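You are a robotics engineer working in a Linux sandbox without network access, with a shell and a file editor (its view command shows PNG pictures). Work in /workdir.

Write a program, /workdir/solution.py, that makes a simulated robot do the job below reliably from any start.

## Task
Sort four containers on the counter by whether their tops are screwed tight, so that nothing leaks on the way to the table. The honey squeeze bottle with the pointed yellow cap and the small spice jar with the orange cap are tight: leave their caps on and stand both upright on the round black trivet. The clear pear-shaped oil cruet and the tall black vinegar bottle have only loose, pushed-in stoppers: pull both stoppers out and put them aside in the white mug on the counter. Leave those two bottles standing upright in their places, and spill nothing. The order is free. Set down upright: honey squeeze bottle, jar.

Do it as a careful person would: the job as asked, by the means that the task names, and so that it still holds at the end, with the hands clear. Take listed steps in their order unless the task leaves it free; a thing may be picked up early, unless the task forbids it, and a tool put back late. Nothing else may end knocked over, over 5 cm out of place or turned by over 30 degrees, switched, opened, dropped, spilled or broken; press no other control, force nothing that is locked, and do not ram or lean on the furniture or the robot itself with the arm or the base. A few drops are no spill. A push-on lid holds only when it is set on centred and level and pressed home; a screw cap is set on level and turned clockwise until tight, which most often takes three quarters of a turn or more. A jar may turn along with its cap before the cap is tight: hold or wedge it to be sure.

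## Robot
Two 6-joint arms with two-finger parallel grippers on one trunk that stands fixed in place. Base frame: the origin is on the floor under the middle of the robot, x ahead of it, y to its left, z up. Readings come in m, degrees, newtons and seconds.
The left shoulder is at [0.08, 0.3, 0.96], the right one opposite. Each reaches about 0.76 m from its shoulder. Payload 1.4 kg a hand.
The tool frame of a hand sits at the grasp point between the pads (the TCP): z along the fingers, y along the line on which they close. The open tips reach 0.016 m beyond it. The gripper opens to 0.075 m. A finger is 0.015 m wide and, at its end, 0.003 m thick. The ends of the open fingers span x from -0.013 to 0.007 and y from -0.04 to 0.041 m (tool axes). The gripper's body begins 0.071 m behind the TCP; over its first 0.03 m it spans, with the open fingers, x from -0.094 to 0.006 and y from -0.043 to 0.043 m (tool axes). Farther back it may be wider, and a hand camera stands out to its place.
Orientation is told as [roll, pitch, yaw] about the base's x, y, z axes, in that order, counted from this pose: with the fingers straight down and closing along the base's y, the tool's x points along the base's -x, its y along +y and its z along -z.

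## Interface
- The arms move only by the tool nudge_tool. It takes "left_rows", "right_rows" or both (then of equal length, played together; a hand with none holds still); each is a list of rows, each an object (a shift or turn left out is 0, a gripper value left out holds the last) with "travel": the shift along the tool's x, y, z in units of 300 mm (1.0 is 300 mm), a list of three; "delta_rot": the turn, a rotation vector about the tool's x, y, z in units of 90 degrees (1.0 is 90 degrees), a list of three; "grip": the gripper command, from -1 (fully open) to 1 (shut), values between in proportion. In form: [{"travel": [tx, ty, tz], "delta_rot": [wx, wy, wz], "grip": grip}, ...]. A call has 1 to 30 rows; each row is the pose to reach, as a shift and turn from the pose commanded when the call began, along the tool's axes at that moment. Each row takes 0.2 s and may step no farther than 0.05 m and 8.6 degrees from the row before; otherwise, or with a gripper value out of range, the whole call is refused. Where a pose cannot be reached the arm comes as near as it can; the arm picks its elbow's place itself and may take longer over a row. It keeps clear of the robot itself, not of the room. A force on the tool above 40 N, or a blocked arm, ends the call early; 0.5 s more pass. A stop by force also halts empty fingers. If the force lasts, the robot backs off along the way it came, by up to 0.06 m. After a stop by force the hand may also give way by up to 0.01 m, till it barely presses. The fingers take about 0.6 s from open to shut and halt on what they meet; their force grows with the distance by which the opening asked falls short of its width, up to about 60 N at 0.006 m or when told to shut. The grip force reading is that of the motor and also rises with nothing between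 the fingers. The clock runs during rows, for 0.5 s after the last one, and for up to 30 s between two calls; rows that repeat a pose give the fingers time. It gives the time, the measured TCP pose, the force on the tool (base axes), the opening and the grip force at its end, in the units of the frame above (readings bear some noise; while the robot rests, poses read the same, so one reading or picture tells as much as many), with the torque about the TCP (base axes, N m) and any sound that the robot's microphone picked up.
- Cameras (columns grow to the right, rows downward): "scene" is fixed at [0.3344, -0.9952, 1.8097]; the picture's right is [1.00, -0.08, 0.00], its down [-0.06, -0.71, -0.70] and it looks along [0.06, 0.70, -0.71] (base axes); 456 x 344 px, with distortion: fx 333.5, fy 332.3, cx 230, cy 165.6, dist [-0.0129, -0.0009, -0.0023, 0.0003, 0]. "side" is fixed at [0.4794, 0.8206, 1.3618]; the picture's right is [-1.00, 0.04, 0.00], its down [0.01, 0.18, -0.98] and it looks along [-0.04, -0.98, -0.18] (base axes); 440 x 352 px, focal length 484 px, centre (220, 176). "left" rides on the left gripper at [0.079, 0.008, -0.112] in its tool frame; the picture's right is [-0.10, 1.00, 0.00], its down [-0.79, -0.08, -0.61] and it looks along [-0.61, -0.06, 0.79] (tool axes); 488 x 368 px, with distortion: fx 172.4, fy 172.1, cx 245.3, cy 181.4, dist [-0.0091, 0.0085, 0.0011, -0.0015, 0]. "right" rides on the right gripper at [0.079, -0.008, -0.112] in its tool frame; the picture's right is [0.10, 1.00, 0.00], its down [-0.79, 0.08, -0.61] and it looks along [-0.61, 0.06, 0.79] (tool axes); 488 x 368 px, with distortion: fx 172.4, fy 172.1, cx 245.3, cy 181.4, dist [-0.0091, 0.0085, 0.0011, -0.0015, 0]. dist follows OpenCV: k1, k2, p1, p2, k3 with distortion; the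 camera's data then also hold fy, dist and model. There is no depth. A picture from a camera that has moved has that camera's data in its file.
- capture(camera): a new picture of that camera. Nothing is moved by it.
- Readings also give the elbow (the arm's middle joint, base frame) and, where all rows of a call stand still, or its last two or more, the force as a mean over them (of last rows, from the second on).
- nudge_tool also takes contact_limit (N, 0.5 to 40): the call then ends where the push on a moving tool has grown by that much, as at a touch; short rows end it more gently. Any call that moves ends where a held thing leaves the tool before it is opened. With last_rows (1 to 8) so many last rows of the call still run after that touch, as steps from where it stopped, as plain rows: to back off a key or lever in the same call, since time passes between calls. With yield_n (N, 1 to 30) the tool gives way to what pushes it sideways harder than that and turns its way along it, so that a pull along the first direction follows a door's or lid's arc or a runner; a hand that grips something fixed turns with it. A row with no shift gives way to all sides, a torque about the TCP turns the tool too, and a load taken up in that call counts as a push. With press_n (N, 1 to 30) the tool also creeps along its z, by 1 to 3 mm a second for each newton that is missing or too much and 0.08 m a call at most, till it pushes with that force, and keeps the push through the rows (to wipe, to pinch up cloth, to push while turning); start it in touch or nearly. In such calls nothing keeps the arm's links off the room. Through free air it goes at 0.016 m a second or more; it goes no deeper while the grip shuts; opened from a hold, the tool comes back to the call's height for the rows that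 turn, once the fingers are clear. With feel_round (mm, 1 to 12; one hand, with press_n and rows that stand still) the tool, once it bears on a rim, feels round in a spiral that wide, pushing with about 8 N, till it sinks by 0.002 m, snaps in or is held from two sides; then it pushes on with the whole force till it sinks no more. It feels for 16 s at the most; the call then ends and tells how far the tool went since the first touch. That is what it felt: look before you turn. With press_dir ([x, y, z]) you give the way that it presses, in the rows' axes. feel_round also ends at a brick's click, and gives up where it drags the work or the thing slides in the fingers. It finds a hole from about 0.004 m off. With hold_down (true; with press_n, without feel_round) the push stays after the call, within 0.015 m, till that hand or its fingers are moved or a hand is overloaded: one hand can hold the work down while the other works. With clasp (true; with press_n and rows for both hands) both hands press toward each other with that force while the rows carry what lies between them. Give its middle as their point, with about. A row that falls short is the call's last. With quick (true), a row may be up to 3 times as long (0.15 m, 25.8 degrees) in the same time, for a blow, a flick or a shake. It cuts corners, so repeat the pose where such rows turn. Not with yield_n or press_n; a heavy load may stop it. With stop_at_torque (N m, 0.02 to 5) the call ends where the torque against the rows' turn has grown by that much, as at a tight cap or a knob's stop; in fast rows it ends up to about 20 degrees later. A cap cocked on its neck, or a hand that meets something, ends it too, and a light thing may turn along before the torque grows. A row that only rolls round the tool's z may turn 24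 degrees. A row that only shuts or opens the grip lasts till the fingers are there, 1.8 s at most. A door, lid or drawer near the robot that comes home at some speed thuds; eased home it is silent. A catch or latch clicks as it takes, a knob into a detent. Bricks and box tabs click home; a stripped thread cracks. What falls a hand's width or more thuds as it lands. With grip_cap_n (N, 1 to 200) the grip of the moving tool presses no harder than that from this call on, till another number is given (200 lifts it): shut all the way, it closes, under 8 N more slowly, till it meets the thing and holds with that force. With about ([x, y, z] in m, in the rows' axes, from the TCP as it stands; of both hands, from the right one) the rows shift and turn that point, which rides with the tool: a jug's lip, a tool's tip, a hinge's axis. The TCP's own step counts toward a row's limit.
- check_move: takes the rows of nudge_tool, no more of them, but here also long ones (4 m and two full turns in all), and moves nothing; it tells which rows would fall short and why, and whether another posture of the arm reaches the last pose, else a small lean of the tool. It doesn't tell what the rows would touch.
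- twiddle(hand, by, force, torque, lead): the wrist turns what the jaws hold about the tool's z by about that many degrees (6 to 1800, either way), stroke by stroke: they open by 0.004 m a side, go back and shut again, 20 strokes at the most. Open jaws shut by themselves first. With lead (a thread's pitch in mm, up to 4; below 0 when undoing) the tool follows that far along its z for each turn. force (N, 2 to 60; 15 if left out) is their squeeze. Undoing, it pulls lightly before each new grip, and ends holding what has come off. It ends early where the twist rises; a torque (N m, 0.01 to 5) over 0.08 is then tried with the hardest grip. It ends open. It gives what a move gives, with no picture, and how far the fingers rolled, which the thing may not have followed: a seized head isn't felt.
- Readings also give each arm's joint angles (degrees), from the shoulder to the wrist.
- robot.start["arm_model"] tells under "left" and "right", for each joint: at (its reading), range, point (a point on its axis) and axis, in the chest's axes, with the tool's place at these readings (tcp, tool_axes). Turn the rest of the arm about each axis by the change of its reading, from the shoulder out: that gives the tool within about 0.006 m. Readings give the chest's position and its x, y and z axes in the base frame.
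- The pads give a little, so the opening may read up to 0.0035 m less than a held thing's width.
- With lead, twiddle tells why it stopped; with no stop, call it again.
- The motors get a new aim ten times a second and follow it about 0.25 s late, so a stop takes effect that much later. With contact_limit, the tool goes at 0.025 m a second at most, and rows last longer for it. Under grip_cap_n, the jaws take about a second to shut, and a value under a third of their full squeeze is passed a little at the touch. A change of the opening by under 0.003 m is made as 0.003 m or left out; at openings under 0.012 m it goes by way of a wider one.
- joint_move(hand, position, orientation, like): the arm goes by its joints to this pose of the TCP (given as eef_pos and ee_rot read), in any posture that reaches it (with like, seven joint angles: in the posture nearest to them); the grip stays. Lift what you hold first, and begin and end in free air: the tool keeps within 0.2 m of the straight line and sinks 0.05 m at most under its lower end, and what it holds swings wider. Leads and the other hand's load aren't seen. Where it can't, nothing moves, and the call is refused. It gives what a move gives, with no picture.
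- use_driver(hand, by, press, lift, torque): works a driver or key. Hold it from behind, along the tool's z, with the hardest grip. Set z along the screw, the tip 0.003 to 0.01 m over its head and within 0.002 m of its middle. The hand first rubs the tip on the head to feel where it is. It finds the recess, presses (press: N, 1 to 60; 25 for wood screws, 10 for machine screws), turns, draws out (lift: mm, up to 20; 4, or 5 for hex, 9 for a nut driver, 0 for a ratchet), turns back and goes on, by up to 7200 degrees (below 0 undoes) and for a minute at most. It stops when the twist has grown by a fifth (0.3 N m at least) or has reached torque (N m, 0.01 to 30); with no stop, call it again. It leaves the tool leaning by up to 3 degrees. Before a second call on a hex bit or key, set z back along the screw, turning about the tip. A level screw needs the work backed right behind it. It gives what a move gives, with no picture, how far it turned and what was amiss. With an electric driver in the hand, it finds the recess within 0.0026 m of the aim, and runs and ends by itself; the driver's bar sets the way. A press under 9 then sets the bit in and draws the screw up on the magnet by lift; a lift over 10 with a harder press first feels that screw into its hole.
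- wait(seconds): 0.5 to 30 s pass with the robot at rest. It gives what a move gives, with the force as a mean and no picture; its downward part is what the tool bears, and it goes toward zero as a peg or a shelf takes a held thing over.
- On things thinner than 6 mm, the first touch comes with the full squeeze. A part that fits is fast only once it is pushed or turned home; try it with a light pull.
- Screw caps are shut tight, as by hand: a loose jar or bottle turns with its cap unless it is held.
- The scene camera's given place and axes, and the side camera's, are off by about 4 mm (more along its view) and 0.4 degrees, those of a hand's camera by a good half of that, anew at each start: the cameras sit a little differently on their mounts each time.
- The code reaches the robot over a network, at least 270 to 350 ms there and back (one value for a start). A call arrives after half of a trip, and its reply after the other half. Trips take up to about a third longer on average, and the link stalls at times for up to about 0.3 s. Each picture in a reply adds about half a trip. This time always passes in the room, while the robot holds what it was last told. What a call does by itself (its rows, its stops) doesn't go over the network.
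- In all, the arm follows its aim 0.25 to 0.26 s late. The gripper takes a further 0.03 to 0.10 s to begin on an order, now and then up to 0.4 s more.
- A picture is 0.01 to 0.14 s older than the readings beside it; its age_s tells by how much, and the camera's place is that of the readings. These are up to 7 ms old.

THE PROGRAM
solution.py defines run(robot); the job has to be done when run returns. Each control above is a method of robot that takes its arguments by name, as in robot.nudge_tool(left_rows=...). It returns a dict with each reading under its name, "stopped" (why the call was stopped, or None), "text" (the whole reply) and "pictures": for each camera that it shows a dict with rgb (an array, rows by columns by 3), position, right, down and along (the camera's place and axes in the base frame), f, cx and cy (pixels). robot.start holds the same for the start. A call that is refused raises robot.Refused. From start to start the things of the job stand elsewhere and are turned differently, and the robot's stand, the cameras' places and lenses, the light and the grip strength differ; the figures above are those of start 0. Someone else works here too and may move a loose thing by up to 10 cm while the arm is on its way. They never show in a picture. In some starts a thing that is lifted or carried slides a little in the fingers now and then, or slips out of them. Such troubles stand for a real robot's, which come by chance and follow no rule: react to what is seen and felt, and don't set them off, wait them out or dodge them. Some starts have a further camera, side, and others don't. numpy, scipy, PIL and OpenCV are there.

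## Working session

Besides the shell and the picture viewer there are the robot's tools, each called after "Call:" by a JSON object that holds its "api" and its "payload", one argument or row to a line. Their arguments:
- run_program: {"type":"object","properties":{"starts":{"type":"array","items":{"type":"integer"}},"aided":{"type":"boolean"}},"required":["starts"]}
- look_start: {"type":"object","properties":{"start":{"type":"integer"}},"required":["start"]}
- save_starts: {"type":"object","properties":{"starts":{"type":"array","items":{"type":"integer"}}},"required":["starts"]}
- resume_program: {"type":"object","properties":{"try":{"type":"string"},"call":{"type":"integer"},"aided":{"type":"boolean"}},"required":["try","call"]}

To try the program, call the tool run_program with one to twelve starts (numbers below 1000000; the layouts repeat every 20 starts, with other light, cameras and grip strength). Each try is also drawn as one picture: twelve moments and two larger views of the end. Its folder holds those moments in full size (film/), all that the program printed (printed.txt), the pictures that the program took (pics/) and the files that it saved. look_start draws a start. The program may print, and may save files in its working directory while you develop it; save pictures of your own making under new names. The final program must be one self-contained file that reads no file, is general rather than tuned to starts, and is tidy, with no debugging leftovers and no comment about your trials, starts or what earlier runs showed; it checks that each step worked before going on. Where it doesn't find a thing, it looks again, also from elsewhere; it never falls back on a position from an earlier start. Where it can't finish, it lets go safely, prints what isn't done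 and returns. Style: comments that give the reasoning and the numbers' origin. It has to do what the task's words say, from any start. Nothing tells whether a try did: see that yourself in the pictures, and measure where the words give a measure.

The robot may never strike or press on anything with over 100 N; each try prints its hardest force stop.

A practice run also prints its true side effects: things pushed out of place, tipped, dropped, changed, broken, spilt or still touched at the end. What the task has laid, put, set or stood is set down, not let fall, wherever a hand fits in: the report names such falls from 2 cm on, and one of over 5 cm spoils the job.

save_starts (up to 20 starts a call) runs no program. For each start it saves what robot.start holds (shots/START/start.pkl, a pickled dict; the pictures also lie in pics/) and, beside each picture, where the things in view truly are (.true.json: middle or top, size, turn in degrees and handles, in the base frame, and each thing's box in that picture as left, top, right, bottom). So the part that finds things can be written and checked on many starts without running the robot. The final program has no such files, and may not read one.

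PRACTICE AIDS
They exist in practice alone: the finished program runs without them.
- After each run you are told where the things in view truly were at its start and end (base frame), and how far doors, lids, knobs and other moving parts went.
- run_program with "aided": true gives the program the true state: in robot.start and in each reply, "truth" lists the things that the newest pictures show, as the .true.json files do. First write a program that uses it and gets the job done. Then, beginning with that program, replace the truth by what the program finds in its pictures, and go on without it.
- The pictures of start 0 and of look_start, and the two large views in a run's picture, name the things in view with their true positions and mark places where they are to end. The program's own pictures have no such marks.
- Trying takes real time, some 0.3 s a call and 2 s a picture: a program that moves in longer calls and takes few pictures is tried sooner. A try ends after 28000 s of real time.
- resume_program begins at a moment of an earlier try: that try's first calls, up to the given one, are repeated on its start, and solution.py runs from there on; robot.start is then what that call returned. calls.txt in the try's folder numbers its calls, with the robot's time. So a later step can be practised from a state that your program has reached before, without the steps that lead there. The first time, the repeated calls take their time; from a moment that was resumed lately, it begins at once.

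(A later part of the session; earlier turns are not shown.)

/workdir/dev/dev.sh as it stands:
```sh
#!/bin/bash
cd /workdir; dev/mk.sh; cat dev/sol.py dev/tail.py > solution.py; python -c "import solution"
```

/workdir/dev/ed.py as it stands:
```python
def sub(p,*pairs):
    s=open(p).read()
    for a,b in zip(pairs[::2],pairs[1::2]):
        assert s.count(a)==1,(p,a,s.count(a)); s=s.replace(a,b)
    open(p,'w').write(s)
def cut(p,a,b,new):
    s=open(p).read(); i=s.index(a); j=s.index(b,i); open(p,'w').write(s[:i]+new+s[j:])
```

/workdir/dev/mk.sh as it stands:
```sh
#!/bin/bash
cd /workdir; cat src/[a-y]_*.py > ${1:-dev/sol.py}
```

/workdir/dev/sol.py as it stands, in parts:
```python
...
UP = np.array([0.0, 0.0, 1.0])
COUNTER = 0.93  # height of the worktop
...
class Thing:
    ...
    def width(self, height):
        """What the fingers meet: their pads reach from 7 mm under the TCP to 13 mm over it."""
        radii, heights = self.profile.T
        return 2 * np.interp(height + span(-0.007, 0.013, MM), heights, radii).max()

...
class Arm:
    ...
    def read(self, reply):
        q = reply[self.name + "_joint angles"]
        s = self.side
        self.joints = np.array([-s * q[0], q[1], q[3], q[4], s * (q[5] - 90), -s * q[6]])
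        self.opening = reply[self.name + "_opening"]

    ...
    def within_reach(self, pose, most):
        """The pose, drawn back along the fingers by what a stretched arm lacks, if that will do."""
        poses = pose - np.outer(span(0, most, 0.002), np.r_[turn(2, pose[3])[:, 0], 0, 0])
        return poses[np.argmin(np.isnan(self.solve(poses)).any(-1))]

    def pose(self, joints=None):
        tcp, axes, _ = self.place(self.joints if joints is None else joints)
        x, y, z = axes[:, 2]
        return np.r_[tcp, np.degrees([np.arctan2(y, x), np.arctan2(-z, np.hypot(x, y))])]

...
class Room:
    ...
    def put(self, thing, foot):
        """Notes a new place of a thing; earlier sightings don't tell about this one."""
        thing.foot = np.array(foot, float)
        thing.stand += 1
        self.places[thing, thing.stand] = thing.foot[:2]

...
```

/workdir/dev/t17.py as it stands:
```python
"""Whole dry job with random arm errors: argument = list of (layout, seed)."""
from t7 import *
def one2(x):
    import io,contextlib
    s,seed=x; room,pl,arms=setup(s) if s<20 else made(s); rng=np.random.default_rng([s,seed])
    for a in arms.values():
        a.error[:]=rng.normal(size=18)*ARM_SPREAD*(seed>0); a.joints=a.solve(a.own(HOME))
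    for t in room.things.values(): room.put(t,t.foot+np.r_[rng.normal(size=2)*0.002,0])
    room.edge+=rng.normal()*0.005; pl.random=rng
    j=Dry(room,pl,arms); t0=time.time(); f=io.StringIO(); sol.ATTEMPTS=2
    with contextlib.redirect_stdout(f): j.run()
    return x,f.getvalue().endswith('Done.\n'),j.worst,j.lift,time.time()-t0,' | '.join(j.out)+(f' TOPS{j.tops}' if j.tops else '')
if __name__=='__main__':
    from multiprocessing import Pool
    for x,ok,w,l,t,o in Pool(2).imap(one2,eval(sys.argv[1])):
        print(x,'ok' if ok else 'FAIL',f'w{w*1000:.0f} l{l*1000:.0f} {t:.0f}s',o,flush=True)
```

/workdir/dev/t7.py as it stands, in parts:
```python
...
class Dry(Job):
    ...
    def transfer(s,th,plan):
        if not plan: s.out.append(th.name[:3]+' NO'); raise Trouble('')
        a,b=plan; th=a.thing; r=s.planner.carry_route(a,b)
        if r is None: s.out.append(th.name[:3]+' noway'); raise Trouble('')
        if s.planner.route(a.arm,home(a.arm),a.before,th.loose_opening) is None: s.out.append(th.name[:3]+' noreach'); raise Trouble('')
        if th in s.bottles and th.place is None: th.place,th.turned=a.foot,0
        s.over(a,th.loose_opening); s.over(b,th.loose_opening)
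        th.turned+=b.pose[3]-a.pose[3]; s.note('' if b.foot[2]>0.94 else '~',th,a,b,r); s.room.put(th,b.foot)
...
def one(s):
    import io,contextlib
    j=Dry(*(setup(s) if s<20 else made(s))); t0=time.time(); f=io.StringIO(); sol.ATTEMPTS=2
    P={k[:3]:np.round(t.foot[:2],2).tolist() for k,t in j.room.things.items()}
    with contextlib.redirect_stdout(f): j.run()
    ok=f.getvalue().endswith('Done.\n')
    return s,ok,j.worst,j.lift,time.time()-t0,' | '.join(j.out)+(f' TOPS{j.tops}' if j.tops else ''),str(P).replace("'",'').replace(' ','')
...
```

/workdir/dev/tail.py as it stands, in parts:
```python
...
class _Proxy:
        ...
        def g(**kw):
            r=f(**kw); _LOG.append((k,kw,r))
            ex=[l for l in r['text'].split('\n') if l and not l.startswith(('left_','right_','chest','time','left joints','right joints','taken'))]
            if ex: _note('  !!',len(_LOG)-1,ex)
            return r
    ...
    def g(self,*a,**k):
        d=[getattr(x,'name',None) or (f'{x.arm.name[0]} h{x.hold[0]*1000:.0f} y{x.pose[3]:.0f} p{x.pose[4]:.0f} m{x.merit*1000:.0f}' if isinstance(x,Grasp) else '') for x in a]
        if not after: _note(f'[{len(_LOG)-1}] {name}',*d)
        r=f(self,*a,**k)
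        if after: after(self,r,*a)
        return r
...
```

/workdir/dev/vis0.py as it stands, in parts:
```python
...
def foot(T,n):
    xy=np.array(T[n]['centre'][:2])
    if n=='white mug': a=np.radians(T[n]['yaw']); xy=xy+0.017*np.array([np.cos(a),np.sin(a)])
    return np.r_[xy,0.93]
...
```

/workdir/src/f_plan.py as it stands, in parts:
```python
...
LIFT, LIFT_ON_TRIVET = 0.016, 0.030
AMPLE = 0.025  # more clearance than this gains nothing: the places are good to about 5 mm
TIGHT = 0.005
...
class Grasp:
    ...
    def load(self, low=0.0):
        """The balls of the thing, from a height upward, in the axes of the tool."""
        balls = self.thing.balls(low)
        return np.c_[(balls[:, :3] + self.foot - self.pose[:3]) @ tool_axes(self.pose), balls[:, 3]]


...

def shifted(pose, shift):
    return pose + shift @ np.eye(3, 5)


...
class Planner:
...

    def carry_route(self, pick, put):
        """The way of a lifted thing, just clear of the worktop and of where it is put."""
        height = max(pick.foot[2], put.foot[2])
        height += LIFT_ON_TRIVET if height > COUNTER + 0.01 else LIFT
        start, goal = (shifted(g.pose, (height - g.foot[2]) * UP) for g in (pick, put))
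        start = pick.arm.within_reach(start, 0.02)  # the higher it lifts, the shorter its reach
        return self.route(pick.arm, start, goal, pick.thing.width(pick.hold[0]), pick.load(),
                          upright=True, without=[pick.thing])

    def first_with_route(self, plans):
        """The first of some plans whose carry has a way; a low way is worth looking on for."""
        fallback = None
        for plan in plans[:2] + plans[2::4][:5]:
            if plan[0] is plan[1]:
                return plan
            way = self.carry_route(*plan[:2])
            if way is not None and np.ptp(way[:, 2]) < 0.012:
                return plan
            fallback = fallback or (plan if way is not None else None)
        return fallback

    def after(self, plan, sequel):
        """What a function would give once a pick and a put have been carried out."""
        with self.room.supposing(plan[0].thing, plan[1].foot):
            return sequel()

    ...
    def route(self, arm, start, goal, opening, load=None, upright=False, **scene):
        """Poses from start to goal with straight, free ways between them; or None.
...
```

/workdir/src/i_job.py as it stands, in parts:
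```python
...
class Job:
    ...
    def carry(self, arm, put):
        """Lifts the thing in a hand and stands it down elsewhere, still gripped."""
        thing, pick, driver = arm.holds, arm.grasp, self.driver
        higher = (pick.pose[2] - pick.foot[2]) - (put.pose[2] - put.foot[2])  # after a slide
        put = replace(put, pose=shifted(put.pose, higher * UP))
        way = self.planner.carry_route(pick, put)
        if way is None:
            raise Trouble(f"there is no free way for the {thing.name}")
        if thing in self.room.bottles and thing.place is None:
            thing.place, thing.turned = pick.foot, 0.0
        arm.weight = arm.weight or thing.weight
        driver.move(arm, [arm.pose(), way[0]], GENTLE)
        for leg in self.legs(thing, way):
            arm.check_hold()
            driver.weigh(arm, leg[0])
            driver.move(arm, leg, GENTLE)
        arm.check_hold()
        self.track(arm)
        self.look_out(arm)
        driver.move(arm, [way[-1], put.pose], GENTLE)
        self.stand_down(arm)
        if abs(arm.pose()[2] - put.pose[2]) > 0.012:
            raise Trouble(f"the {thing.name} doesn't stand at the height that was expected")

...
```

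```bash
cd /workdir; sleep 575; tail -n +9 /tmp/t17.txt | cut -c1-250
```

```text
(17, 8) ok w-24 l112 96s vin waits | coil l h115/6 y-2 p0 m25>m24 5/0 | hon r h126/6 y-11 p0 m3>m17 7/64 | ~spi l h97/-14 y-14 p5 m-24>m-9 2/0 | spi r h58/6 y33 p22 m20>m20 4/0
(17, 9) ok w-11 l48 282s vin waits | coil l h115/6 y-2 p0 m25>m25 5/0 | hon r h126/6 y-4 p0 m-9>m16 7/0 | ~spi l h97/-7 y-14 p5 m-11>m5 2/0 | spi r h58/6 y37 p30 m20>m19 4/0 TOPS[('hon', 5, -1)]
(17, 10) ok w-4 l109 87s vin waits | coil l h115/6 y-2 p0 m25>m25 5/0 | hon r h126/6 y-11 p0 m5>m17 7/61 | ~spi l h97/6 y-15 p5 m-4>m14 2/0 | spi r h58/6 y37 p30 m20>m20 5/0
(17, 11) ok w5 l106 23s vin waits | coil l h115/6 y-2 p0 m25>m25 5/0 | hon r h126/6 y-12 p5 m14>m17 7/58 | spi r h90/-1 y25 p10 m5>m11 5/0
(0, 1) ok w14 l48 7s hon r h70/6 y35 p22 m17>m21 2/0 | spi r h58/6 y13 p30 m14>m20 8/0
(1, 1) ok w7 l48 12s vin waits | coil l h115/6 y13 p0 m25>m24 7/0 | oil waits | hon r h70/6 y21 p22 m21>m21 2/0 | spi l h90/6 y-20 p10 m7>m13 5/0
(2, 1) ok w3 l48 10s cvin l h140/6 y-3 p0 m21>m23 3/0 | coil l h115/6 y13 p0 m25>m24 2/0 | hon l h126/6 y22 p10 m13>m17 2/0 | spi l h90/6 y43 p10 m3>m15 3/0
(3, 1) ok w18 l48 12s coil l h115/6 y-3 p0 m25>m24 2/0 | hon r h70/6 y26 p22 m20>m21 2/0 | spi r h58/6 y-44 p30 m18>m20 5/0
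(4, 1) ok w15 l48 6s hon r h70/6 y7 p22 m21>m21 2/0 | spi r h97/6 y53 p30 m15>m16 2/0
(5, 1) ok w17 l48 7s vin waits | coil l h115/6 y-2 p0 m25>m24 2/0 | hon r h86/6 y21 p30 m17>m18 2/0 | spi r h58/6 y21 p30 m17>m20 6/0
(6, 1) ok w14 l48 5s hon r h70/6 y26 p22 m19>m21 2/0 | spi r h97/6 y67 p15 m14>m16 2/0
(7, 1) ok w16 l48 9s oil waits | hon r h86/6 y-27 p30 m16>m18 4/0 | spi r h90/6 y28 p10 m16>m16 4/0
(8, 1) ok w14 l48 5s vin waits | coil l h115/6 y-7 p0 m25>m24 2/0 | hon r h126/6 y-19 p15 m14>m17 2/0 | spi r h58/6 y12 p46 m20>m20 2/0
(9, 1) ok w13 l48 9s cvin l h140/6 y-8 p0 m21>m24 2/0 | coil l h115/6 y4 p0 m25>m24 2/0 | hon r h126/6 y26 p0 m16>m16 2/0 | spi l h90/6 y27 p10 m13>m14 3/0
(10, 1) ok w15 l48 7s hon r h86/6 y56 p22 m17>m19 2/0 | spi r h90/6 y23 p15 m15>m16 3/0
(11, 1) ok w-8 l48 127s vin waits | coil l h115/6 y6 p0 m25>m24 2/0 | hon r h126/6 y21 p3 m16>m16 2/0 | spi r h97/-1 y35 p5 m-8>m11 2/0 TOPS[('spi', 11, -3)]
(12, 1) ok w14 l48 5s coil l h115/6 y-5 p0 m25>m24 2/0 | hon r h86/6 y64 p22 m17>m18 2/0 | spi r h97/6 y35 p46 m14>m16 2/0
(13, 1) ok w13 l48 30s cvin l h140/6 y52 p0 m14>m24 9/0 | vin waits | coil l h115/6 y9 p0 m25>m25 7/0 | oil waits | hon r h70/6 y35 p22 m21>m21 2/0 | ~spi l h58/6 y30 p38 m13>m20 2/0 | spi r h58/6 y33 p22 m18>m20 3/0
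(14, 1) ok w16 l48 8s coil l h115/6 y6 p0 m25>m24 2/0 | hon r h70/6 y45 p22 m19>m21 2/0 | spi r h58/6 y28 p38 m16>m20 3/0
(15, 1) ok w18 l48 6s oil waits | hon r h70/6 y24 p22 m21>m21 2/0 | spi r h58/6 y8 p22 m18>m20 3/0
(16, 1) ok w14 l48 9s vin waits | coil l h115/6 y2 p0 m25>m23 2/0 | hon r h126/6 y43 p22 m14>m16 2/0 | spi r h58/6 y2 p38 m18>m20 5/0
(18, 1) ok w4 l48 27s vin waits | coil l h115/6 y8 p0 m25>m23 6/0 | oil waits | hon r h70/6 y35 p22 m20>m21 2/0 | ~vin l h140/6 y-10 p12 m21>m21 2/0 | ~spi l h97/6 y6 p30 m4>m7 4/0 | spi r h58/6 y67 p22 m17>m20 3/0 | ~vin l h140/6 y-8 p12 m21>m21 2/0
(19, 1) ok w19 l48 9s coil l h115/6 y-10 p0 m25>m24 2/0 | hon r h70/6 y3 p22 m21>m21 2/0 | spi r h58/6 y59 p46 m19>m20 2/0
(0, 2) ok w12 l48 8s hon r h86/6 y43 p30 m17>m19 2/0 | spi r h58/6 y6 p22 m12>m20 7/0
(1, 2) ok w13 l48 20s cvin l h140/6 y-10 p0 m21>m24 2/0 | coil l h115/6 y13 p0 m25>m24 5/0 | oil waits | hon r h70/6 y22 p22 m21>m21 2/0 | spi l h90/6 y-19 p10 m13>m13 5/0
(2, 2) ok w6 l48 10s cvin l h140/6 y-3 p0 m21>m23 3/0 | coil l h115/6 y13 p0 m25>m24 2/0 | hon l h126/6 y21 p10 m15>m16 2/0 | spi l h90/6 y43 p10 m6>m14 3/0
(3, 2) ok w19 l48 6s vin waits | coil l h115/6 y-3 p0 m25>m24 2/0 | hon r h70/6 y34 p22 m20>m21 2/0 | spi r h58/6 y69 p38 m19>m20 2/0
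(4, 2) ok w15 l48 4s vin waits | oil waits | hon r h70/6 y8 p22 m21>m21 2/0 | spi r h97/6 y53 p30 m15>m16 2/0
(5, 2) ok w17 l48 9s vin waits | coil l h115/6 y-2 p0 m25>m23 2/0 | hon r h86/6 y13 p30 m17>m18 2/0 | spi r h58/6 y21 p30 m17>m20 6/0
(6, 2) ok w14 l48 6s hon r h70/6 y19 p22 m19>m21 2/0 | spi r h97/6 y59 p22 m14>m16 2/0
(7, 2) ok w15 l48 10s vin waits | oil waits | hon r h126/6 y-34 p10 m15>m17 5/0 | spi r h90/6 y28 p10 m16>m16 6/0
(8, 2) ok w14 l48 7s vin waits | coil l h115/6 y-6 p0 m25>m24 2/0 | hon r h126/6 y-19 p15 m14>m17 3/0 | spi r h58/6 y12 p22 m20>m20 2/0
```

```bash
cd /workdir; cat > /tmp/p.py <<'EOF'
s=open('src/f_plan.py').read()
a=s.index('    def first_with_route(self'); b=s.index('    def after(')
s=s[:a]+'''    def first_with_route(self, plans):
        """The first of some plans whose carry has a low way, or else the best with any way."""
        high = []
        for pick, put, *rest in plans[:2] + plans[2::4][:5]:
            way = put.pose[None] if pick is put else self.carry_route(pick, put)
            if way is not None:
                rise = np.ptp(way[:, 2])
                if rise < 0.012:
                    return pick, put, *rest
                # What slips up there has far to fall, so this counts as a tight plan.
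                high.append((pick, replace(put, merit=put.merit - 0.4 * rise), *rest))
        return max(high, key=worth, default=None)

'''+s[b:]
open('src/f_plan.py','w').write(s)
EOF
python /tmp/p.py; sleep 420; tail -n +41 /tmp/t17.txt | awk '$3!="ok" || $5!="l48" || $4 ~ /w-/' | cut -c1-300; wc -l /tmp/t17.txt; pgrep -f t17 | wc -l
```

```text
(11, 2) ok w-34 l48 71s vin waits | coil l h115/6 y5 p0 m25>m24 2/0 | hon r h126/6 y21 p0 m10>m17 2/0 | spi r h97/-14 y35 p3 m-34>m-9 4/0 TOPS[('spi', 5, -6)]
(13, 2) ok w6 l120 31s cvin l h140/6 y52 p0 m12>m24 8/104 | vin waits | coil l h115/6 y8 p0 m25>m25 7/0 | oil waits | hon r h70/6 y35 p22 m21>m21 2/0 | ~spi l h58/6 y30 p38 m6>m20 3/0 | spi r h58/6 y34 p22 m19>m20 3/0
(16, 2) ok w15 l52 10s coil l h115/6 y1 p0 m25>m24 2/0 | hon r h126/6 y43 p30 m15>m16 2/0 | spi r h58/6 y-13 p38 m19>m20 5/4
(11, 3) ok w-1 l48 170s coil l h115/6 y5 p0 m25>m24 2/0 | hon r h126/6 y21 p5 m16>m17 2/0 | spi r h97/6 y43 p5 m-1>m16 2/0 TOPS[('spi', 14, 1)]
(18, 3) ok w6 l50 95s cvin l h140/6 y-10 p0 m21>m24 2/0 | coil l h115/6 y8 p0 m25>m24 7/0 | oil waits | hon r h70/6 y35 p22 m21>m21 2/0 | ~vin l h140/6 y-10 p12 m21>m21 2/0 | ~spi l h97/6 y-2 p22 m6>m13 4/34 | spi r h58/6 y33 p38 m20>m20 3/0 | ~vin l h140/6 y-8 p0 m21>m21 2/0 TOPS[('spi', 14, 2)]
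80 /tmp/t17.txt
3
```

```bash
cd /workdir; cat > /tmp/p.py <<'EOF'
import sys; sys.path.insert(0,'dev')
from ed import *
s=open('src/f_plan.py').read()
a=s.index('    def carry_route(self'); b=s.index('    def after(')
s=s[:a]+'''    def carry_route(self, pick, put, tries=1):
        """The way of a lifted thing, just clear of the worktop and of where it is put; or None.

        The search is random, so where it gives a high way, more tries may give a lower one.
        """
        height = max(pick.foot[2], put.foot[2])
        height += LIFT_ON_TRIVET if height > COUNTER + 0.01 else LIFT
        start, goal = (shifted(g.pose, (height - g.foot[2]) * UP) for g in (pick, put))
        start = pick.arm.within_reach(start, 0.02)  # the higher it lifts, the shorter its reach
        ways = []
        for _ in range(tries):
            way = self.route(pick.arm, start, goal, pick.thing.width(pick.hold[0]), pick.load(),
                             upright=True, without=[pick.thing])
            if way is not None:
                ways.append(way)
                if rise(way) < LOW_WAY:
                    break
        return min(ways, key=rise, default=None)

    def first_with_route(self, plans):
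        """The first of some plans whose carry has a low way, or else the best with any way."""
        high = []
        for pick, put, *rest in plans[:2] + plans[2::4][:5]:
            way = put.pose[None] if pick is put else self.carry_route(pick, put)
            if way is not None:
                if rise(way) < LOW_WAY:
                    return pick, put, *rest
                # What slips up there has far to fall, so this counts as a tight plan.
                high.append((pick, replace(put, merit=put.merit - 0.4 * rise(way)), *rest))
        return max(high, key=worth, default=None)

'''+s[b:]
open('src/f_plan.py','w').write(s)
sub('src/f_plan.py','''def shifted(pose''','''def rise(way):
    return np.ptp(way[:, 2])


def shifted(pose''')
sub('src/f_plan.py','''AMPLE = 0.025''','''LOW_WAY = 0.012  # a carry that rises no more than this above its lift keeps to that, too
AMPLE = 0.025''')
sub('src/i_job.py','self.planner.carry_route(pick, put)','self.planner.carry_route(pick, put, tries=6)')
EOF
python /tmp/p.py; sed -i 's/s.planner.carry_route(a,b)/s.planner.carry_route(a,b,6)/' dev/t7.py; sleep 100; tail -n +81 /tmp/t17.txt | awk '$3!="ok" || $5!="l48" || $4 ~ /w-/' | cut -c1-300; pgrep -f t17 | wc -l; grep -c " ok " /tmp/t17.txt
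```

```text
(11, 4) ok w-7 l48 107s vin waits | coil l h115/6 y5 p0 m25>m24 2/0 | hon r h126/6 y21 p3 m16>m17 2/0 | spi r h97/6 y36 p5 m-7>m16 4/0 TOPS[('spi', 6, -5)]
(13, 4) ok w6 l114 49s cvin l h140/6 y52 p0 m15>m25 9/98 | vin waits | coil l h115/6 y9 p0 m25>m25 7/7 | oil waits | hon r h70/6 y43 p22 m21>m21 2/0 | ~spi l h97/6 y45 p15 m6>m16 2/0 | spi r h58/6 y41 p22 m19>m20 3/0
3
86
```

```bash
cd /workdir; pkill -f t17; dev/mk.sh; awk 'length>100' dev/sol.py; nohup python dev/t17.py "[(s,k) for k in (2,4,1,3,5,6) for s in (13,17)]" > /tmp/t17.txt 2>&1 &
sleep 575; cut -c1-330 /tmp/t17.txt
```

```text
(13, 2) ok w6 l48 45s cvin l h140/6 y52 p0 m12>m24 6/0 | vin waits | coil l h115/6 y8 p0 m25>m25 6/2 | oil waits | hon r h70/6 y35 p22 m21>m21 2/0 | ~spi l h58/6 y30 p38 m6>m20 3/0 | spi r h58/6 y34 p22 m19>m20 3/0
(17, 2) ok w1 l48 96s vin waits | coil l h115/6 y-2 p0 m25>m24 5/0 | ~hon r h126/6 y-11 p0 m1>m5 2/0 | hon r h126/6 y-0 p15 m14>m16 3/0 | ~spi l h97/6 y-14 p5 m1>m8 2/0 | spi r h90/6 y-13 p10 m9>m16 6/0
(13, 4) ok w6 l49 62s cvin l h140/6 y52 p0 m15>m25 8/31 | vin waits | coil l h115/6 y9 p0 m25>m25 6/0 | oil waits | hon r h70/6 y43 p22 m21>m21 2/0 | ~spi l h97/6 y45 p15 m6>m16 2/0 | spi r h58/6 y41 p22 m19>m20 3/1
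(17, 4) ok w-25 l54 416s vin waits | coil l h115/6 y-2 p0 m25>m24 5/0 | hon r h126/-1 y-4 p0 m-11>m11 7/0 | ~spi l h97/-14 y-14 p5 m-25>m-9 2/0 | spi r h58/6 y14 p15 m19>m18 6/6 TOPS[('hon', 7, -1)]
(13, 1) ok w13 l48 42s cvin l h140/6 y52 p0 m14>m24 9/0 | vin waits | coil l h115/6 y9 p0 m25>m25 7/0 | oil waits | hon r h70/6 y35 p22 m21>m21 2/0 | ~spi l h58/6 y30 p38 m13>m20 2/0 | spi r h58/6 y33 p22 m18>m20 3/0
(17, 1) ok w-0 l58 172s vin waits | coil l h115/6 y-2 p0 m25>m24 5/0 | ~hon r h126/6 y-12 p0 m3>m7 2/0 | hon r h126/-1 y-1 p10 m8>m11 5/10 | ~spi l h97/6 y-14 p5 m-0>m16 2/0 | spi r h58/6 y14 p30 m20>m19 5/0
(13, 3) ok w12 l48 36s cvin l h140/6 y53 p0 m12>m24 10/0 | vin waits | coil l h115/6 y9 p0 m25>m25 6/0 | oil waits | hon r h70/6 y43 p22 m21>m21 2/0 | ~spi l h90/6 y37 p30 m14>m16 2/0 | spi r h58/6 y41 p22 m19>m20 3/0
(17, 3) ok w0 l48 61s vin waits | coil l h115/6 y6 p0 m25>m25 5/0 | ~hon r h126/6 y-12 p10 m8>m15 6/4 | hon r h126/6 y37 p15 m15>m17 2/0 | spi r h97/6 y25 p5 m0>m16 5/0
(13, 5) ok w12 l48 39s cvin l h140/6 y52 p0 m14>m24 6/9 | vin waits | coil l h115/6 y9 p0 m25>m25 6/0 | oil waits | hon r h70/6 y43 p22 m21>m21 2/0 | ~spi l h58/6 y29 p38 m12>m20 3/0 | spi r h58/6 y42 p30 m20>m20 3/0
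```

```bash
cd /workdir; pkill -f t17; tail -n +10 /tmp/t17.txt | cut -c1-250; dev/dev.sh
```

```text
(no output)
```

Call:
{"api": "run_program", "payload": {
  "starts": [217,57,77,97,51,71,53,58],
  "aided": true
}}

```text
start 217: the program ran to its end; ended at 570 s after 262 calls; force stops 0; side effects: none; picture: runs/030_start217/film.png
truly, at the start (base frame, m): honey bottle middle [0.738, -0.075, 0.997], turned -155.0 degrees; trivet top [0.664, -0.3, 0.948], turned 96.0 degrees; turmeric jar middle [0.757, 0.02, 0.98], turned 70.0 degrees; olive oil cruet middle [0.636, 0.28, 1.047], turned 145.0 degrees; olive oil cruet stopper middle [0.636, 0.28, 1.184], turned 145.0 degrees; white mug middle [0.605, -0.119, 0.981], turned -19.0 degrees; balsamic vinegar bottle middle [0.583, 0.16, 1.062], turned 121.0 degrees; balsamic vinegar bottle stopper middle [0.583, 0.16, 1.21], turned 121.0 degrees; trivet middle [0.664, -0.3, 0.939], turned 96.0 degrees; far right drawer middle [0.718, -0.303, 0.806], slid to 0.0 (shut 0.0, open 0.38); rear right burner knob middle [0.458, 0.624, 0.774], turned to 0.0 degrees (shut 0.0, open 180.0); right top drawer middle [0.718, 0.164, 0.806], slid to 0.0 (shut 0.0, open 0.38); glass butter dish middle [0.835, -0.31, 0.936], turned -96.0 degrees; butter middle [0.835, -0.307, 0.95], turned -96.0 degrees; butter dish cover middle [0.835, -0.31, 0.961], turned -96.0 degrees; honey bottle cap middle [0.738, -0.075, 1.075], turned -155.0 degrees
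truly, at the end (base frame, m): honey bottle middle [0.661, -0.332, 1.015], turned -147.0 degrees; trivet top [0.664, -0.3, 0.948], turned 96.0 degrees; turmeric jar middle [0.626, -0.278, 0.998], turned -2.0 degrees; olive oil cruet middle [0.634, 0.278, 1.047], turned 145.0 degrees; olive oil cruet stopper middle [0.607, -0.127, 1.006], turned 87.0 degrees; white mug middle [0.605, -0.119, 0.981], turned -19.0 degrees; balsamic vinegar bottle middle [0.583, 0.16, 1.062], turned 121.0 degrees; turmeric jar cap middle [0.626, -0.278, 1.042], turned -2.0 degrees; honey bottle cap middle [0.661, -0.332, 1.093], turned -147.0 degrees; trivet middle [0.664, -0.3, 0.939], turned 96.0 degrees
truly, parts that move: far right drawer slides from 0 (shut) to 380 (open) mm: 0 at the start, 0 to 0 on the way, 0 at the end; rear right burner knob turns from 0 (shut) to 180 (open) degrees: 0 at the start, 0 to 0 on the way, 0 at the end; right top drawer slides from 0 (shut) to 380 (open) mm: 0 at the start, 0 to 0 on the way, 0 at the end; left browning dial turns from -125 (shut) to 125 (open) degrees: 25 at the start, 25 to 25 on the way, 25 at the end; right browning dial turns from -125 (shut) to 125 (open) degrees: 25 at the start, 25 to 25 on the way, 25 at the end; left toaster lever slides from 0 (shut) to 56 (open) mm: -0 at the start, -0 to -0 on the way, -0 at the end; right toaster lever slides from 0 (shut) to 56 (open) mm: -0 at the start, -0 to -0 on the way, -0 at the end; left toaster cancel button slides from 0 (shut) to 2 (open) mm: -0 at the start, -0 to -0 on the way, -0 at the end
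Done.

start 57: the program ran to its end; ended at 641 s after 210 calls; force stops 0; side effects: honey/cap is still touched; picture: runs/030_start57/film.png
truly, at the start (base frame, m): honey bottle middle [0.738, -0.075, 0.997], turned -155.0 degrees; trivet top [0.664, -0.3, 0.948], turned 96.0 degrees; turmeric jar middle [0.757, 0.02, 0.98], turned 70.0 degrees; olive oil cruet middle [0.636, 0.28, 1.047], turned 145.0 degrees; olive oil cruet stopper middle [0.636, 0.28, 1.184], turned 145.0 degrees; white mug middle [0.605, -0.119, 0.981], turned -19.0 degrees; balsamic vinegar bottle middle [0.583, 0.16, 1.062], turned 121.0 degrees; balsamic vinegar bottle stopper middle [0.583, 0.16, 1.21], turned 121.0 degrees; trivet middle [0.664, -0.3, 0.939], turned 96.0 degrees; far right drawer middle [0.718, -0.303, 0.806], slid to 0.0 (shut 0.0, open 0.38); rear right burner knob middle [0.458, 0.624, 0.774], turned to 0.0 degrees (shut 0.0, open 180.0); right top drawer middle [0.718, 0.164, 0.806], slid to 0.0 (shut 0.0, open 0.38); glass butter dish middle [0.835, -0.31, 0.936], turned -96.0 degrees; butter middle [0.835, -0.307, 0.95], turned -96.0 degrees; butter dish cover middle [0.835, -0.31, 0.961], turned -96.0 degrees
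truly, at the end (base frame, m): honey bottle middle [0.741, -0.074, 0.997], turned -155.0 degrees; trivet top [0.664, -0.3, 0.948], turned 96.0 degrees; turmeric jar middle [0.757, 0.02, 0.98], turned 70.0 degrees; olive oil cruet middle [0.635, 0.28, 1.047], turned 145.0 degrees; white mug middle [0.605, -0.119, 0.981], turned -19.0 degrees; balsamic vinegar bottle middle [0.583, 0.16, 1.063], turned 121.0 degrees; honey bottle cap middle [0.741, -0.074, 1.075], turned -155.0 degrees; turmeric jar cap middle [0.757, 0.02, 1.024], turned 70.0 degrees; right toaster cancel button middle [0.86, -0.003, 1.042], slid to -0.0 (shut 0.0, open 0.002); right browning dial middle [0.853, -0.003, 0.993], turned to 25.0 degrees (shut -125.0, open 125.0); steel spoon rest middle [0.875, -0.125, 0.939], turned -102.0 degrees; right toaster lever middle [0.944, 0.024, 1.027], slid to -0.0 (shut 0.0, open 0.056); left toaster cancel button middle [0.86, 0.137, 1.042], slid to -0.0 (shut 0.0, open 0.002); left browning dial middle [0.853, 0.137, 0.993], turned to 25.0 degrees (shut -125.0, open 125.0); four-slot toaster middle [0.971, 0.067, 1.013], turned -90.0 degrees; left toaster lever middle [0.944, 0.109, 1.027], slid to -0.0 (shut 0.0, open 0.056)
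truly, parts that move: far right drawer slides from 0 (shut) to 380 (open) mm: 0 at the start, 0 to 0 on the way, 0 at the end; rear right burner knob turns from 0 (shut) to 180 (open) degrees: 0 at the start, 0 to 0 on the way, 0 at the end; right top drawer slides from 0 (shut) to 380 (open) mm: 0 at the start, 0 to 0 on the way, 0 at the end; left browning dial turns from -125 (shut) to 125 (open) degrees: 25 at the start, 25 to 25 on the way, 25 at the end; right browning dial turns from -125 (shut) to 125 (open) degrees: 25 at the start, 25 to 25 on the way, 25 at the end; left toaster lever slides from 0 (shut) to 56 (open) mm: -0 at the start, -0 to -0 on the way, -0 at the end; right toaster lever slides from 0 (shut) to 56 (open) mm: -0 at the start, -0 to -0 on the way, -0 at the end; left toaster cancel button slides from 0 (shut) to 2 (open) mm: -0 at the start, -0 to -0 on the way, -0 at the end
 to where it is to go.
While freeing the right hand: the right arm can't reach a pose on its way.
While freeing the right hand: the right arm can't reach a pose on its way.
While freeing the right hand: the right arm can't reach a pose on its way.
Trouble with the spice jar: no hand can bring the spice jar to where it is to go.
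While freeing the right hand: the right arm can't reach a pose on its way.
While freeing the right hand: the right arm can't reach a pose on its way.
While freeing the right hand: the right arm can't reach a pose on its way.
Trouble with the honey bottle: no hand can bring the honey bottle to where it is to go.
While freeing the right hand: the right arm can't reach a pose on its way.
While freeing the right hand: the right arm can't reach a pose on its way.
While freeing the right hand: the right arm can't reach a pose on its way.
Trouble with the spice jar: no hand can bring the spice jar to where it is to go.
While freeing the right hand: the right arm can't reach a pose on its way.
While freeing the right hand: the right arm can't reach a pose on its way.
While freeing the right hand: the right arm can't reach a pose on its way.
Trouble with the honey bottle: no hand can bring the honey bottle to where it is to go.
While freeing the right hand: the right arm can't reach a pose on its way.
While freeing the right hand: the right arm can't reach a pose on its way.
While freeing the right hand: the right arm can't reach a pose on its way.
Trouble with the spice jar: no hand can bring the spice jar to where it is to go.
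While freeing the right hand: the right arm can't reach a pose on its way.
While freeing the right hand: the right arm can't reach a pose on its way.
While freeing the right hand: the right arm can't reach a pose on its way.
Trouble with the honey bottle: no hand can bring the honey bottle to where it is to go.
While freeing the right hand: the right arm can't reach a pose on its way.
While freeing the right hand: the right arm can't reach a pose on its way.
While freeing the right hand: the right arm can't reach a pose on its way.
Trouble with the spice jar: no hand can bring the spice jar to where it is to go.
While freeing the right hand: the right arm can't reach a pose on its way.
While freeing the right hand: the right arm can't reach a pose on its way.
While freeing the right hand: the right arm can't reach a pose on its way.
Not done: the honey bottle is not on the trivet; the spice jar is not on the trivet.

start 77: the program ran to its end; ended at 706 s after 267 calls; force stops 0; side effects: none; picture: runs/030_start77/film.png
truly, at the start (base frame, m): honey bottle middle [0.738, -0.075, 0.997], turned -155.0 degrees; trivet top [0.664, -0.3, 0.948], turned 96.0 degrees; turmeric jar middle [0.757, 0.02, 0.98], turned 70.0 degrees; olive oil cruet middle [0.636, 0.28, 1.047], turned 145.0 degrees; olive oil cruet stopper middle [0.636, 0.28, 1.184], turned 145.0 degrees; white mug middle [0.605, -0.119, 0.981], turned -19.0 degrees; balsamic vinegar bottle middle [0.583, 0.16, 1.062], turned 121.0 degrees; balsamic vinegar bottle stopper middle [0.583, 0.16, 1.21], turned 121.0 degrees; trivet middle [0.664, -0.3, 0.939], turned 96.0 degrees; far right drawer middle [0.718, -0.303, 0.806], slid to 0.0 (shut 0.0, open 0.38); rear right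 burner knob middle [0.458, 0.624, 0.774], turned to 0.0 degrees (shut 0.0, open 180.0); right top drawer middle [0.718, 0.164, 0.806], slid to 0.0 (shut 0.0, open 0.38); glass butter dish middle [0.835, -0.31, 0.936], turned -96.0 degrees; butter middle [0.835, -0.307, 0.95], turned -96.0 degrees; butter dish cover middle [0.835, -0.31, 0.961], turned -96.0 degrees; honey bottle cap middle [0.738, -0.075, 1.075], turned -155.0 degrees
truly, at the end (base frame, m): honey bottle middle [0.659, -0.333, 1.015], turned -147.0 degrees; trivet top [0.664, -0.3, 0.948], turned 96.0 degrees; turmeric jar middle [0.757, 0.02, 0.98], turned 70.0 degrees; olive oil cruet middle [0.634, 0.279, 1.047], turned 145.0 degrees; olive oil cruet stopper middle [0.615, -0.114, 1.003], turned 60.0 degrees; white mug middle [0.605, -0.119, 0.981], turned -19.0 degrees; balsamic vinegar bottle middle [0.583, 0.16, 1.062], turned 121.0 degrees; honey bottle cap middle [0.659, -0.333, 1.093], turned -147.0 degrees; trivet middle [0.664, -0.3, 0.939], turned 96.0 degrees
truly, parts that move: far right drawer slides from 0 (shut) to 380 (open) mm: 0 at the start, 0 to 0 on the way, 0 at the end; rear right burner knob turns from 0 (shut) to 180 (open) degrees: 0 at the start, 0 to 0 on the way, 0 at the end; right top drawer slides from 0 (shut) to 380 (open) mm: 0 at the start, 0 to 0 on the way, 0 at the end; left browning dial turns from -125 (shut) to 125 (open) degrees: 25 at the start, 25 to 25 on the way, 25 at the end; right browning dial turns from -125 (shut) to 125 (open) degrees: 25 at the start, 25 to 25 on the way, 25 at the end; left toaster lever slides from 0 (shut) to 56 (open) mm: -0 at the start, -0 to -0 on the way, -0 at the end; right toaster lever slides from 0 (shut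) to 56 (open) mm: -0 at the start, -0 to -0 on the way, -0 at the end; left toaster cancel button slides from 0 (shut) to 2 (open) mm: -0 at the start, -0 to -0 on the way, -0 at the end
Trouble with the spice jar: stopped in row 11 (left hand): the arm was blocked (hand on something outside); the commanded pose is now the measured one.
Trouble with the spice jar: stopped in row 11 (left hand): the arm was blocked (hand on something outside); the commanded pose is now the measured one.
Trouble with the spice jar: the left hand stays 35 mm off its aim.
Trouble with the spice jar: stopped in row 11 (left hand): the arm was blocked (hand on something outside); the commanded pose is now the measured one.
Trouble with the spice jar: stopped in row 11 (left hand): the arm was blocked (hand on something outside); the commanded pose is now the measured one.
Not done: the spice jar is not on the trivet.

start 97: the program ran to its end; ended at 917 s after 381 calls; force stops 0; side effects: none; picture: runs/030_start97/film.png
truly, at the start (base frame, m): honey bottle middle [0.738, -0.075, 0.997], turned -155.0 degrees; trivet top [0.664, -0.3, 0.948], turned 96.0 degrees; turmeric jar middle [0.757, 0.02, 0.98], turned 70.0 degrees; olive oil cruet middle [0.636, 0.28, 1.047], turned 145.0 degrees; olive oil cruet stopper middle [0.636, 0.28, 1.184], turned 145.0 degrees; white mug middle [0.605, -0.119, 0.981], turned -19.0 degrees; balsamic vinegar bottle middle [0.583, 0.16, 1.062], turned 121.0 degrees; balsamic vinegar bottle stopper middle [0.583, 0.16, 1.21], turned 121.0 degrees; trivet middle [0.664, -0.3, 0.939], turned 96.0 degrees; far right drawer middle [0.718, -0.303, 0.806], slid to 0.0 (shut 0.0, open 0.38); rear right burner knob middle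 [0.458, 0.624, 0.774], turned to 0.0 degrees (shut 0.0, open 180.0); right top drawer middle [0.718, 0.164, 0.806], slid to 0.0 (shut 0.0, open 0.38); front right burner knob middle [0.458, 0.711, 0.774], turned to 0.0 degrees (shut 0.0, open 180.0); glass butter dish middle [0.835, -0.31, 0.936], turned -96.0 degrees; butter middle [0.835, -0.307, 0.95], turned -96.0 degrees; butter dish cover middle [0.835, -0.31, 0.961], turned -96.0 degrees
truly, at the end (base frame, m): honey bottle middle [0.663, -0.334, 1.015], turned -148.0 degrees; trivet top [0.664, -0.3, 0.948], turned 96.0 degrees; turmeric jar middle [0.651, -0.27, 0.998], turned -2.0 degrees; olive oil cruet middle [0.637, 0.282, 1.047], turned 141.0 degrees; white mug middle [0.605, -0.119, 0.981], turned -19.0 degrees; balsamic vinegar bottle middle [0.583, 0.16, 1.062], turned 121.0 degrees; turmeric jar cap middle [0.651, -0.27, 1.042], turned -2.0 degrees; honey bottle cap middle [0.663, -0.334, 1.093], turned -148.0 degrees; trivet middle [0.664, -0.3, 0.939], turned 96.0 degrees
truly, parts that move: far right drawer slides from 0 (shut) to 380 (open) mm: 0 at the start, 0 to 0 on the way, 0 at the end; rear right burner knob turns from 0 (shut) to 180 (open) degrees: 0 at the start, 0 to 0 on the way, 0 at the end; right top drawer slides from 0 (shut) to 380 (open) mm: 0 at the start, 0 to 0 on the way, 0 at the end; front right burner knob turns from 0 (shut) to 180 (open) degrees: 0 at the start, 0 to 0 on the way, 0 at the end; left browning dial turns from -125 (shut) to 125 (open) degrees: 25 at the start, 25 to 25 on the way, 25 at the end; right browning dial turns from -125 (shut) to 125 (open) degrees: 25 at the start, 25 to 25 on the way, 25 at the end; left toaster lever slides from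 0 (shut) to 56 (open) mm: -0 at the start, -0 to -0 on the way, -0 at the end; right toaster lever slides from 0 (shut) to 56 (open) mm: -0 at the start, -0 to -0 on the way, -0 at the end
Trouble with the oil cruet: stopped in row 3 (left hand): the held thing left the tool; the commanded pose is now the measured one.
Trouble with the spice jar: stopped in row 2 (left hand): the arm was blocked (hand on something outside); the commanded pose is now the measured one.
Trouble with the spice jar: stopped in row 2 (left hand): the arm was blocked (hand on something outside); the commanded pose is now the measured one.
Trouble with the spice jar: stopped in row 11 (left hand): the arm was blocked (hand on something outside); the commanded pose is now the measured one.
Trouble with the spice jar: stopped in row 2 (left hand): the arm was blocked (hand on something outside); the commanded pose is now the measured one.
Done.

start 51: the program ran to its end; ended at 426 s after 210 calls; force stops 0; side effects: none; picture: runs/030_start51/film.png
truly, at the start (base frame, m): honey bottle middle [0.762, -0.136, 0.997], turned 15.0 degrees; trivet top [0.651, -0.329, 0.948], turned -77.0 degrees; turmeric jar middle [0.749, -0.043, 0.98], turned -154.0 degrees; olive oil cruet middle [0.623, 0.355, 1.047], turned -41.0 degrees; olive oil cruet stopper middle [0.623, 0.355, 1.184], turned -41.0 degrees; white mug middle [0.567, -0.105, 0.981], turned -139.0 degrees; balsamic vinegar bottle middle [0.666, 0.063, 1.062], turned -74.0 degrees; balsamic vinegar bottle stopper middle [0.666, 0.063, 1.21], turned -74.0 degrees; trivet middle [0.651, -0.329, 0.939], turned -77.0 degrees; far right drawer middle [0.718, -0.303, 0.806], slid to 0.0 (shut 0.0, open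 0.38); rear right burner knob middle [0.458, 0.624, 0.774], turned to 0.0 degrees (shut 0.0, open 180.0); right top drawer middle [0.718, 0.164, 0.806], slid to 0.0 (shut 0.0, open 0.38); glass butter dish middle [0.835, -0.31, 0.936], turned -96.0 degrees; honey bottle cap middle [0.762, -0.136, 1.075], turned 15.0 degrees; butter middle [0.835, -0.307, 0.95], turned -96.0 degrees; butter dish cover middle [0.835, -0.31, 0.961], turned -96.0 degrees
truly, at the end (base frame, m): honey bottle middle [0.683, -0.331, 1.015], turned -9.0 degrees; trivet top [0.651, -0.329, 0.948], turned -77.0 degrees; turmeric jar middle [0.606, -0.325, 0.998], turned 168.0 degrees; olive oil cruet middle [0.622, 0.354, 1.047], turned -41.0 degrees; white mug middle [0.567, -0.105, 0.981], turned -139.0 degrees; balsamic vinegar bottle middle [0.666, 0.063, 1.062], turned -75.0 degrees; turmeric jar cap middle [0.606, -0.325, 1.042], turned 168.0 degrees; honey bottle cap middle [0.683, -0.331, 1.093], turned -9.0 degrees; trivet middle [0.651, -0.329, 0.939], turned -77.0 degrees
truly, parts that move: far right drawer slides from 0 (shut) to 380 (open) mm: 0 at the start, 0 to 0 on the way, 0 at the end; rear right burner knob turns from 0 (shut) to 180 (open) degrees: 0 at the start, 0 to 0 on the way, 0 at the end; right top drawer slides from 0 (shut) to 380 (open) mm: 0 at the start, 0 to 0 on the way, 0 at the end; left browning dial turns from -125 (shut) to 125 (open) degrees: 25 at the start, 25 to 25 on the way, 25 at the end; right browning dial turns from -125 (shut) to 125 (open) degrees: 25 at the start, 25 to 25 on the way, 25 at the end; left toaster lever slides from 0 (shut) to 56 (open) mm: -0 at the start, -0 to -0 on the way, -0 at the end; right toaster lever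 slides from 0 (shut) to 56 (open) mm: -0 at the start, -0 to -0 on the way, -0 at the end; left toaster cancel button slides from 0 (shut) to 2 (open) mm: -0 at the start, -0 to -0 on the way, -0 at the end
Done.

start 71: the program ran to its end; ended at 428 s after 209 calls; force stops 0; side effects: none; picture: runs/030_start71/film.png
truly, at the start (base frame, m): honey bottle middle [0.762, -0.136, 0.997], turned 15.0 degrees; trivet top [0.651, -0.329, 0.948], turned -77.0 degrees; turmeric jar middle [0.749, -0.043, 0.98], turned -154.0 degrees; olive oil cruet middle [0.623, 0.355, 1.047], turned -41.0 degrees; olive oil cruet stopper middle [0.623, 0.355, 1.184], turned -41.0 degrees; white mug middle [0.567, -0.105, 0.981], turned -139.0 degrees; balsamic vinegar bottle middle [0.666, 0.063, 1.062], turned -74.0 degrees; balsamic vinegar bottle stopper middle [0.666, 0.063, 1.21], turned -74.0 degrees; trivet middle [0.651, -0.329, 0.939], turned -77.0 degrees; far right drawer middle [0.718, -0.303, 0.806], slid to 0.0 (shut 0.0, open 0.38); rear right burner knob middle [0.458, 0.624, 0.774], turned to 0.0 degrees (shut 0.0, open 180.0); right top drawer middle [0.718, 0.164, 0.806], slid to 0.0 (shut 0.0, open 0.38); glass butter dish middle [0.835, -0.31, 0.936], turned -96.0 degrees; butter middle [0.835, -0.307, 0.95], turned -96.0 degrees; honey bottle cap middle [0.762, -0.136, 1.075], turned 15.0 degrees; butter dish cover middle [0.835, -0.31, 0.961], turned -96.0 degrees
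truly, at the end (base frame, m): honey bottle middle [0.682, -0.328, 1.015], turned -8.0 degrees; trivet top [0.651, -0.329, 0.948], turned -77.0 degrees; turmeric jar middle [0.608, -0.324, 0.998], turned 168.0 degrees; olive oil cruet middle [0.622, 0.354, 1.047], turned -41.0 degrees; white mug middle [0.567, -0.105, 0.981], turned -139.0 degrees; balsamic vinegar bottle middle [0.666, 0.063, 1.062], turned -76.0 degrees; turmeric jar cap middle [0.608, -0.324, 1.042], turned 168.0 degrees; honey bottle cap middle [0.682, -0.328, 1.093], turned -8.0 degrees; trivet middle [0.651, -0.329, 0.939], turned -77.0 degrees
truly, parts that move: far right drawer slides from 0 (shut) to 380 (open) mm: 0 at the start, 0 to 0 on the way, 0 at the end; rear right burner knob turns from 0 (shut) to 180 (open) degrees: 0 at the start, 0 to 0 on the way, 0 at the end; right top drawer slides from 0 (shut) to 380 (open) mm: 0 at the start, 0 to 0 on the way, 0 at the end; left browning dial turns from -125 (shut) to 125 (open) degrees: 25 at the start, 25 to 25 on the way, 25 at the end; right browning dial turns from -125 (shut) to 125 (open) degrees: 25 at the start, 25 to 25 on the way, 25 at the end; left toaster lever slides from 0 (shut) to 56 (open) mm: -0 at the start, -0 to -0 on the way, -0 at the end; right toaster lever slides from 0 (shut) to 56 (open) mm: -0 at the start, -0 to -0 on the way, -0 at the end; left toaster cancel button slides from 0 (shut) to 2 (open) mm: -0 at the start, -0 to -0 on the way, -0 at the end
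Done.

start 53: the program ran to its end; ended at 630 s after 313 calls; force stops 0; side effects: none; picture: runs/030_start53/film.png
truly, at the start (base frame, m): honey bottle middle [0.613, 0.087, 0.997], turned -9.0 degrees; trivet top [0.566, -0.245, 0.948], turned 23.0 degrees; turmeric jar middle [0.649, 0.22, 0.98], turned 69.0 degrees; olive oil cruet middle [0.5, 0.369, 1.047], turned -89.0 degrees; olive oil cruet stopper middle [0.5, 0.369, 1.184], turned -89.0 degrees; white mug middle [0.504, 0.225, 0.981], turned -25.0 degrees; balsamic vinegar bottle middle [0.667, 0.298, 1.062], turned -179.0 degrees; balsamic vinegar bottle stopper middle [0.667, 0.298, 1.21], turned -179.0 degrees; trivet middle [0.566, -0.245, 0.939], turned 23.0 degrees; right top drawer middle [0.668, 0.314, 0.806], slid to 0.0 (shut 0.0, open 0.38); turmeric jar cap middle [0.649, 0.22, 1.024], turned 69.0 degrees; far right drawer middle [0.668, -0.153, 0.806], slid to 0.0 (shut 0.0, open 0.38); honey bottle cap middle [0.613, 0.087, 1.075], turned -9.0 degrees
truly, at the end (base frame, m): honey bottle middle [0.597, -0.238, 1.015], turned -37.0 degrees; trivet top [0.566, -0.245, 0.948], turned 23.0 degrees; turmeric jar middle [0.525, -0.248, 0.998], turned -10.0 degrees; olive oil cruet middle [0.499, 0.368, 1.047], turned -90.0 degrees; olive oil cruet stopper middle [0.527, 0.226, 1.012], turned -146.0 degrees; white mug middle [0.504, 0.225, 0.981], turned -26.0 degrees; balsamic vinegar bottle middle [0.663, 0.3, 1.063], turned 172.0 degrees; turmeric jar cap middle [0.525, -0.248, 1.042], turned -10.0 degrees; honey bottle cap middle [0.597, -0.238, 1.093], turned -37.0 degrees; trivet middle [0.566, -0.245, 0.939], turned 23.0 degrees
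truly, parts that move: right top drawer slides from 0 (shut) to 380 (open) mm: 0 at the start, 0 to 0 on the way, 0 at the end; far right drawer slides from 0 (shut) to 380 (open) mm: 0 at the start, 0 to 0 on the way, 0 at the end; left browning dial turns from -125 (shut) to 125 (open) degrees: 25 at the start, 25 to 25 on the way, 25 at the end; right browning dial turns from -125 (shut) to 125 (open) degrees: 25 at the start, 25 to 25 on the way, 25 at the end; left toaster lever slides from 0 (shut) to 56 (open) mm: -0 at the start, -0 to -0 on the way, -0 at the end; right toaster lever slides from 0 (shut) to 56 (open) mm: -0 at the start, -0 to -0 on the way, -0 at the end; right toaster cancel button slides from 0 (shut) to 2 (open) mm: -0 at the start, -0 to -0 on the way, -0 at the end; microwave door button turns from 0 (shut) to 12 (open) degrees: -0 at the start, -0 to -0 on the way, -0 at the end
Trouble with the spice jar: the spice jar has slipped in the fingers.
Done.

start 58: the program ran to its end; ended at 414 s after 203 calls; force stops 0; side effects: none; picture: runs/030_start58/film.png
truly, at the start (base frame, m): honey bottle middle [0.649, 0.009, 0.997], turned 18.0 degrees; trivet top [0.561, -0.291, 0.948], turned 95.0 degrees; turmeric jar middle [0.616, 0.131, 0.98], turned 118.0 degrees; olive oil cruet middle [0.575, 0.374, 1.047], turned 33.0 degrees; olive oil cruet stopper middle [0.575, 0.374, 1.184], turned 33.0 degrees; white mug middle [0.504, 0.054, 0.981], turned 42.0 degrees; balsamic vinegar bottle middle [0.586, 0.205, 1.062], turned -108.0 degrees; balsamic vinegar bottle stopper middle [0.586, 0.205, 1.21], turned -108.0 degrees; trivet middle [0.561, -0.291, 0.939], turned 95.0 degrees; right top drawer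 middle [0.668, 0.314, 0.806], slid to 0.0 (shut 0.0, open 0.38); turmeric jar cap middle [0.616, 0.131, 1.024], turned 118.0 degrees; far right drawer middle [0.668, -0.153, 0.806], slid to 0.0 (shut 0.0, open 0.38)
truly, at the end (base frame, m): honey bottle middle [0.589, -0.29, 1.015], turned -15.0 degrees; trivet top [0.561, -0.291, 0.948], turned 95.0 degrees; turmeric jar middle [0.523, -0.295, 0.998], turned 59.0 degrees; olive oil cruet middle [0.574, 0.377, 1.047], turned 33.0 degrees; white mug middle [0.504, 0.054, 0.981], turned 41.0 degrees; balsamic vinegar bottle middle [0.586, 0.204, 1.062], turned -108.0 degrees; turmeric jar cap middle [0.523, -0.295, 1.042], turned 59.0 degrees; honey bottle cap middle [0.589, -0.29, 1.093], turned -15.0 degrees; trivet middle [0.561, -0.291, 0.939], turned 95.0 degrees
truly, parts that move: right top drawer slides from 0 (shut) to 380 (open) mm: 0 at the start, 0 to 0 on the way, 0 at the end; far right drawer slides from 0 (shut) to 380 (open) mm: 0 at the start, 0 to 0 on the way, 0 at the end; right browning dial turns from -125 (shut) to 125 (open) degrees: 25 at the start, 25 to 25 on the way, 25 at the end; left browning dial turns from -125 (shut) to 125 (open) degrees: 25 at the start, 25 to 25 on the way, 25 at the end; right toaster lever slides from 0 (shut) to 56 (open) mm: -0 at the start, -0 to -0 on the way, -0 at the end; left toaster lever slides from 0 (shut) to 56 (open) mm: -0 at the start, -0 to -0 on the way, -0 at the end; left toaster cancel button slides from 0 (shut) to 2 (open) mm: -0 at the start, -0 to -0 on the way, -0 at the end; right toaster cancel button slides from 0 (shut) to 2 (open) mm: -0 at the start, -0 to -0 on the way, -0 at the end
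Done.
```

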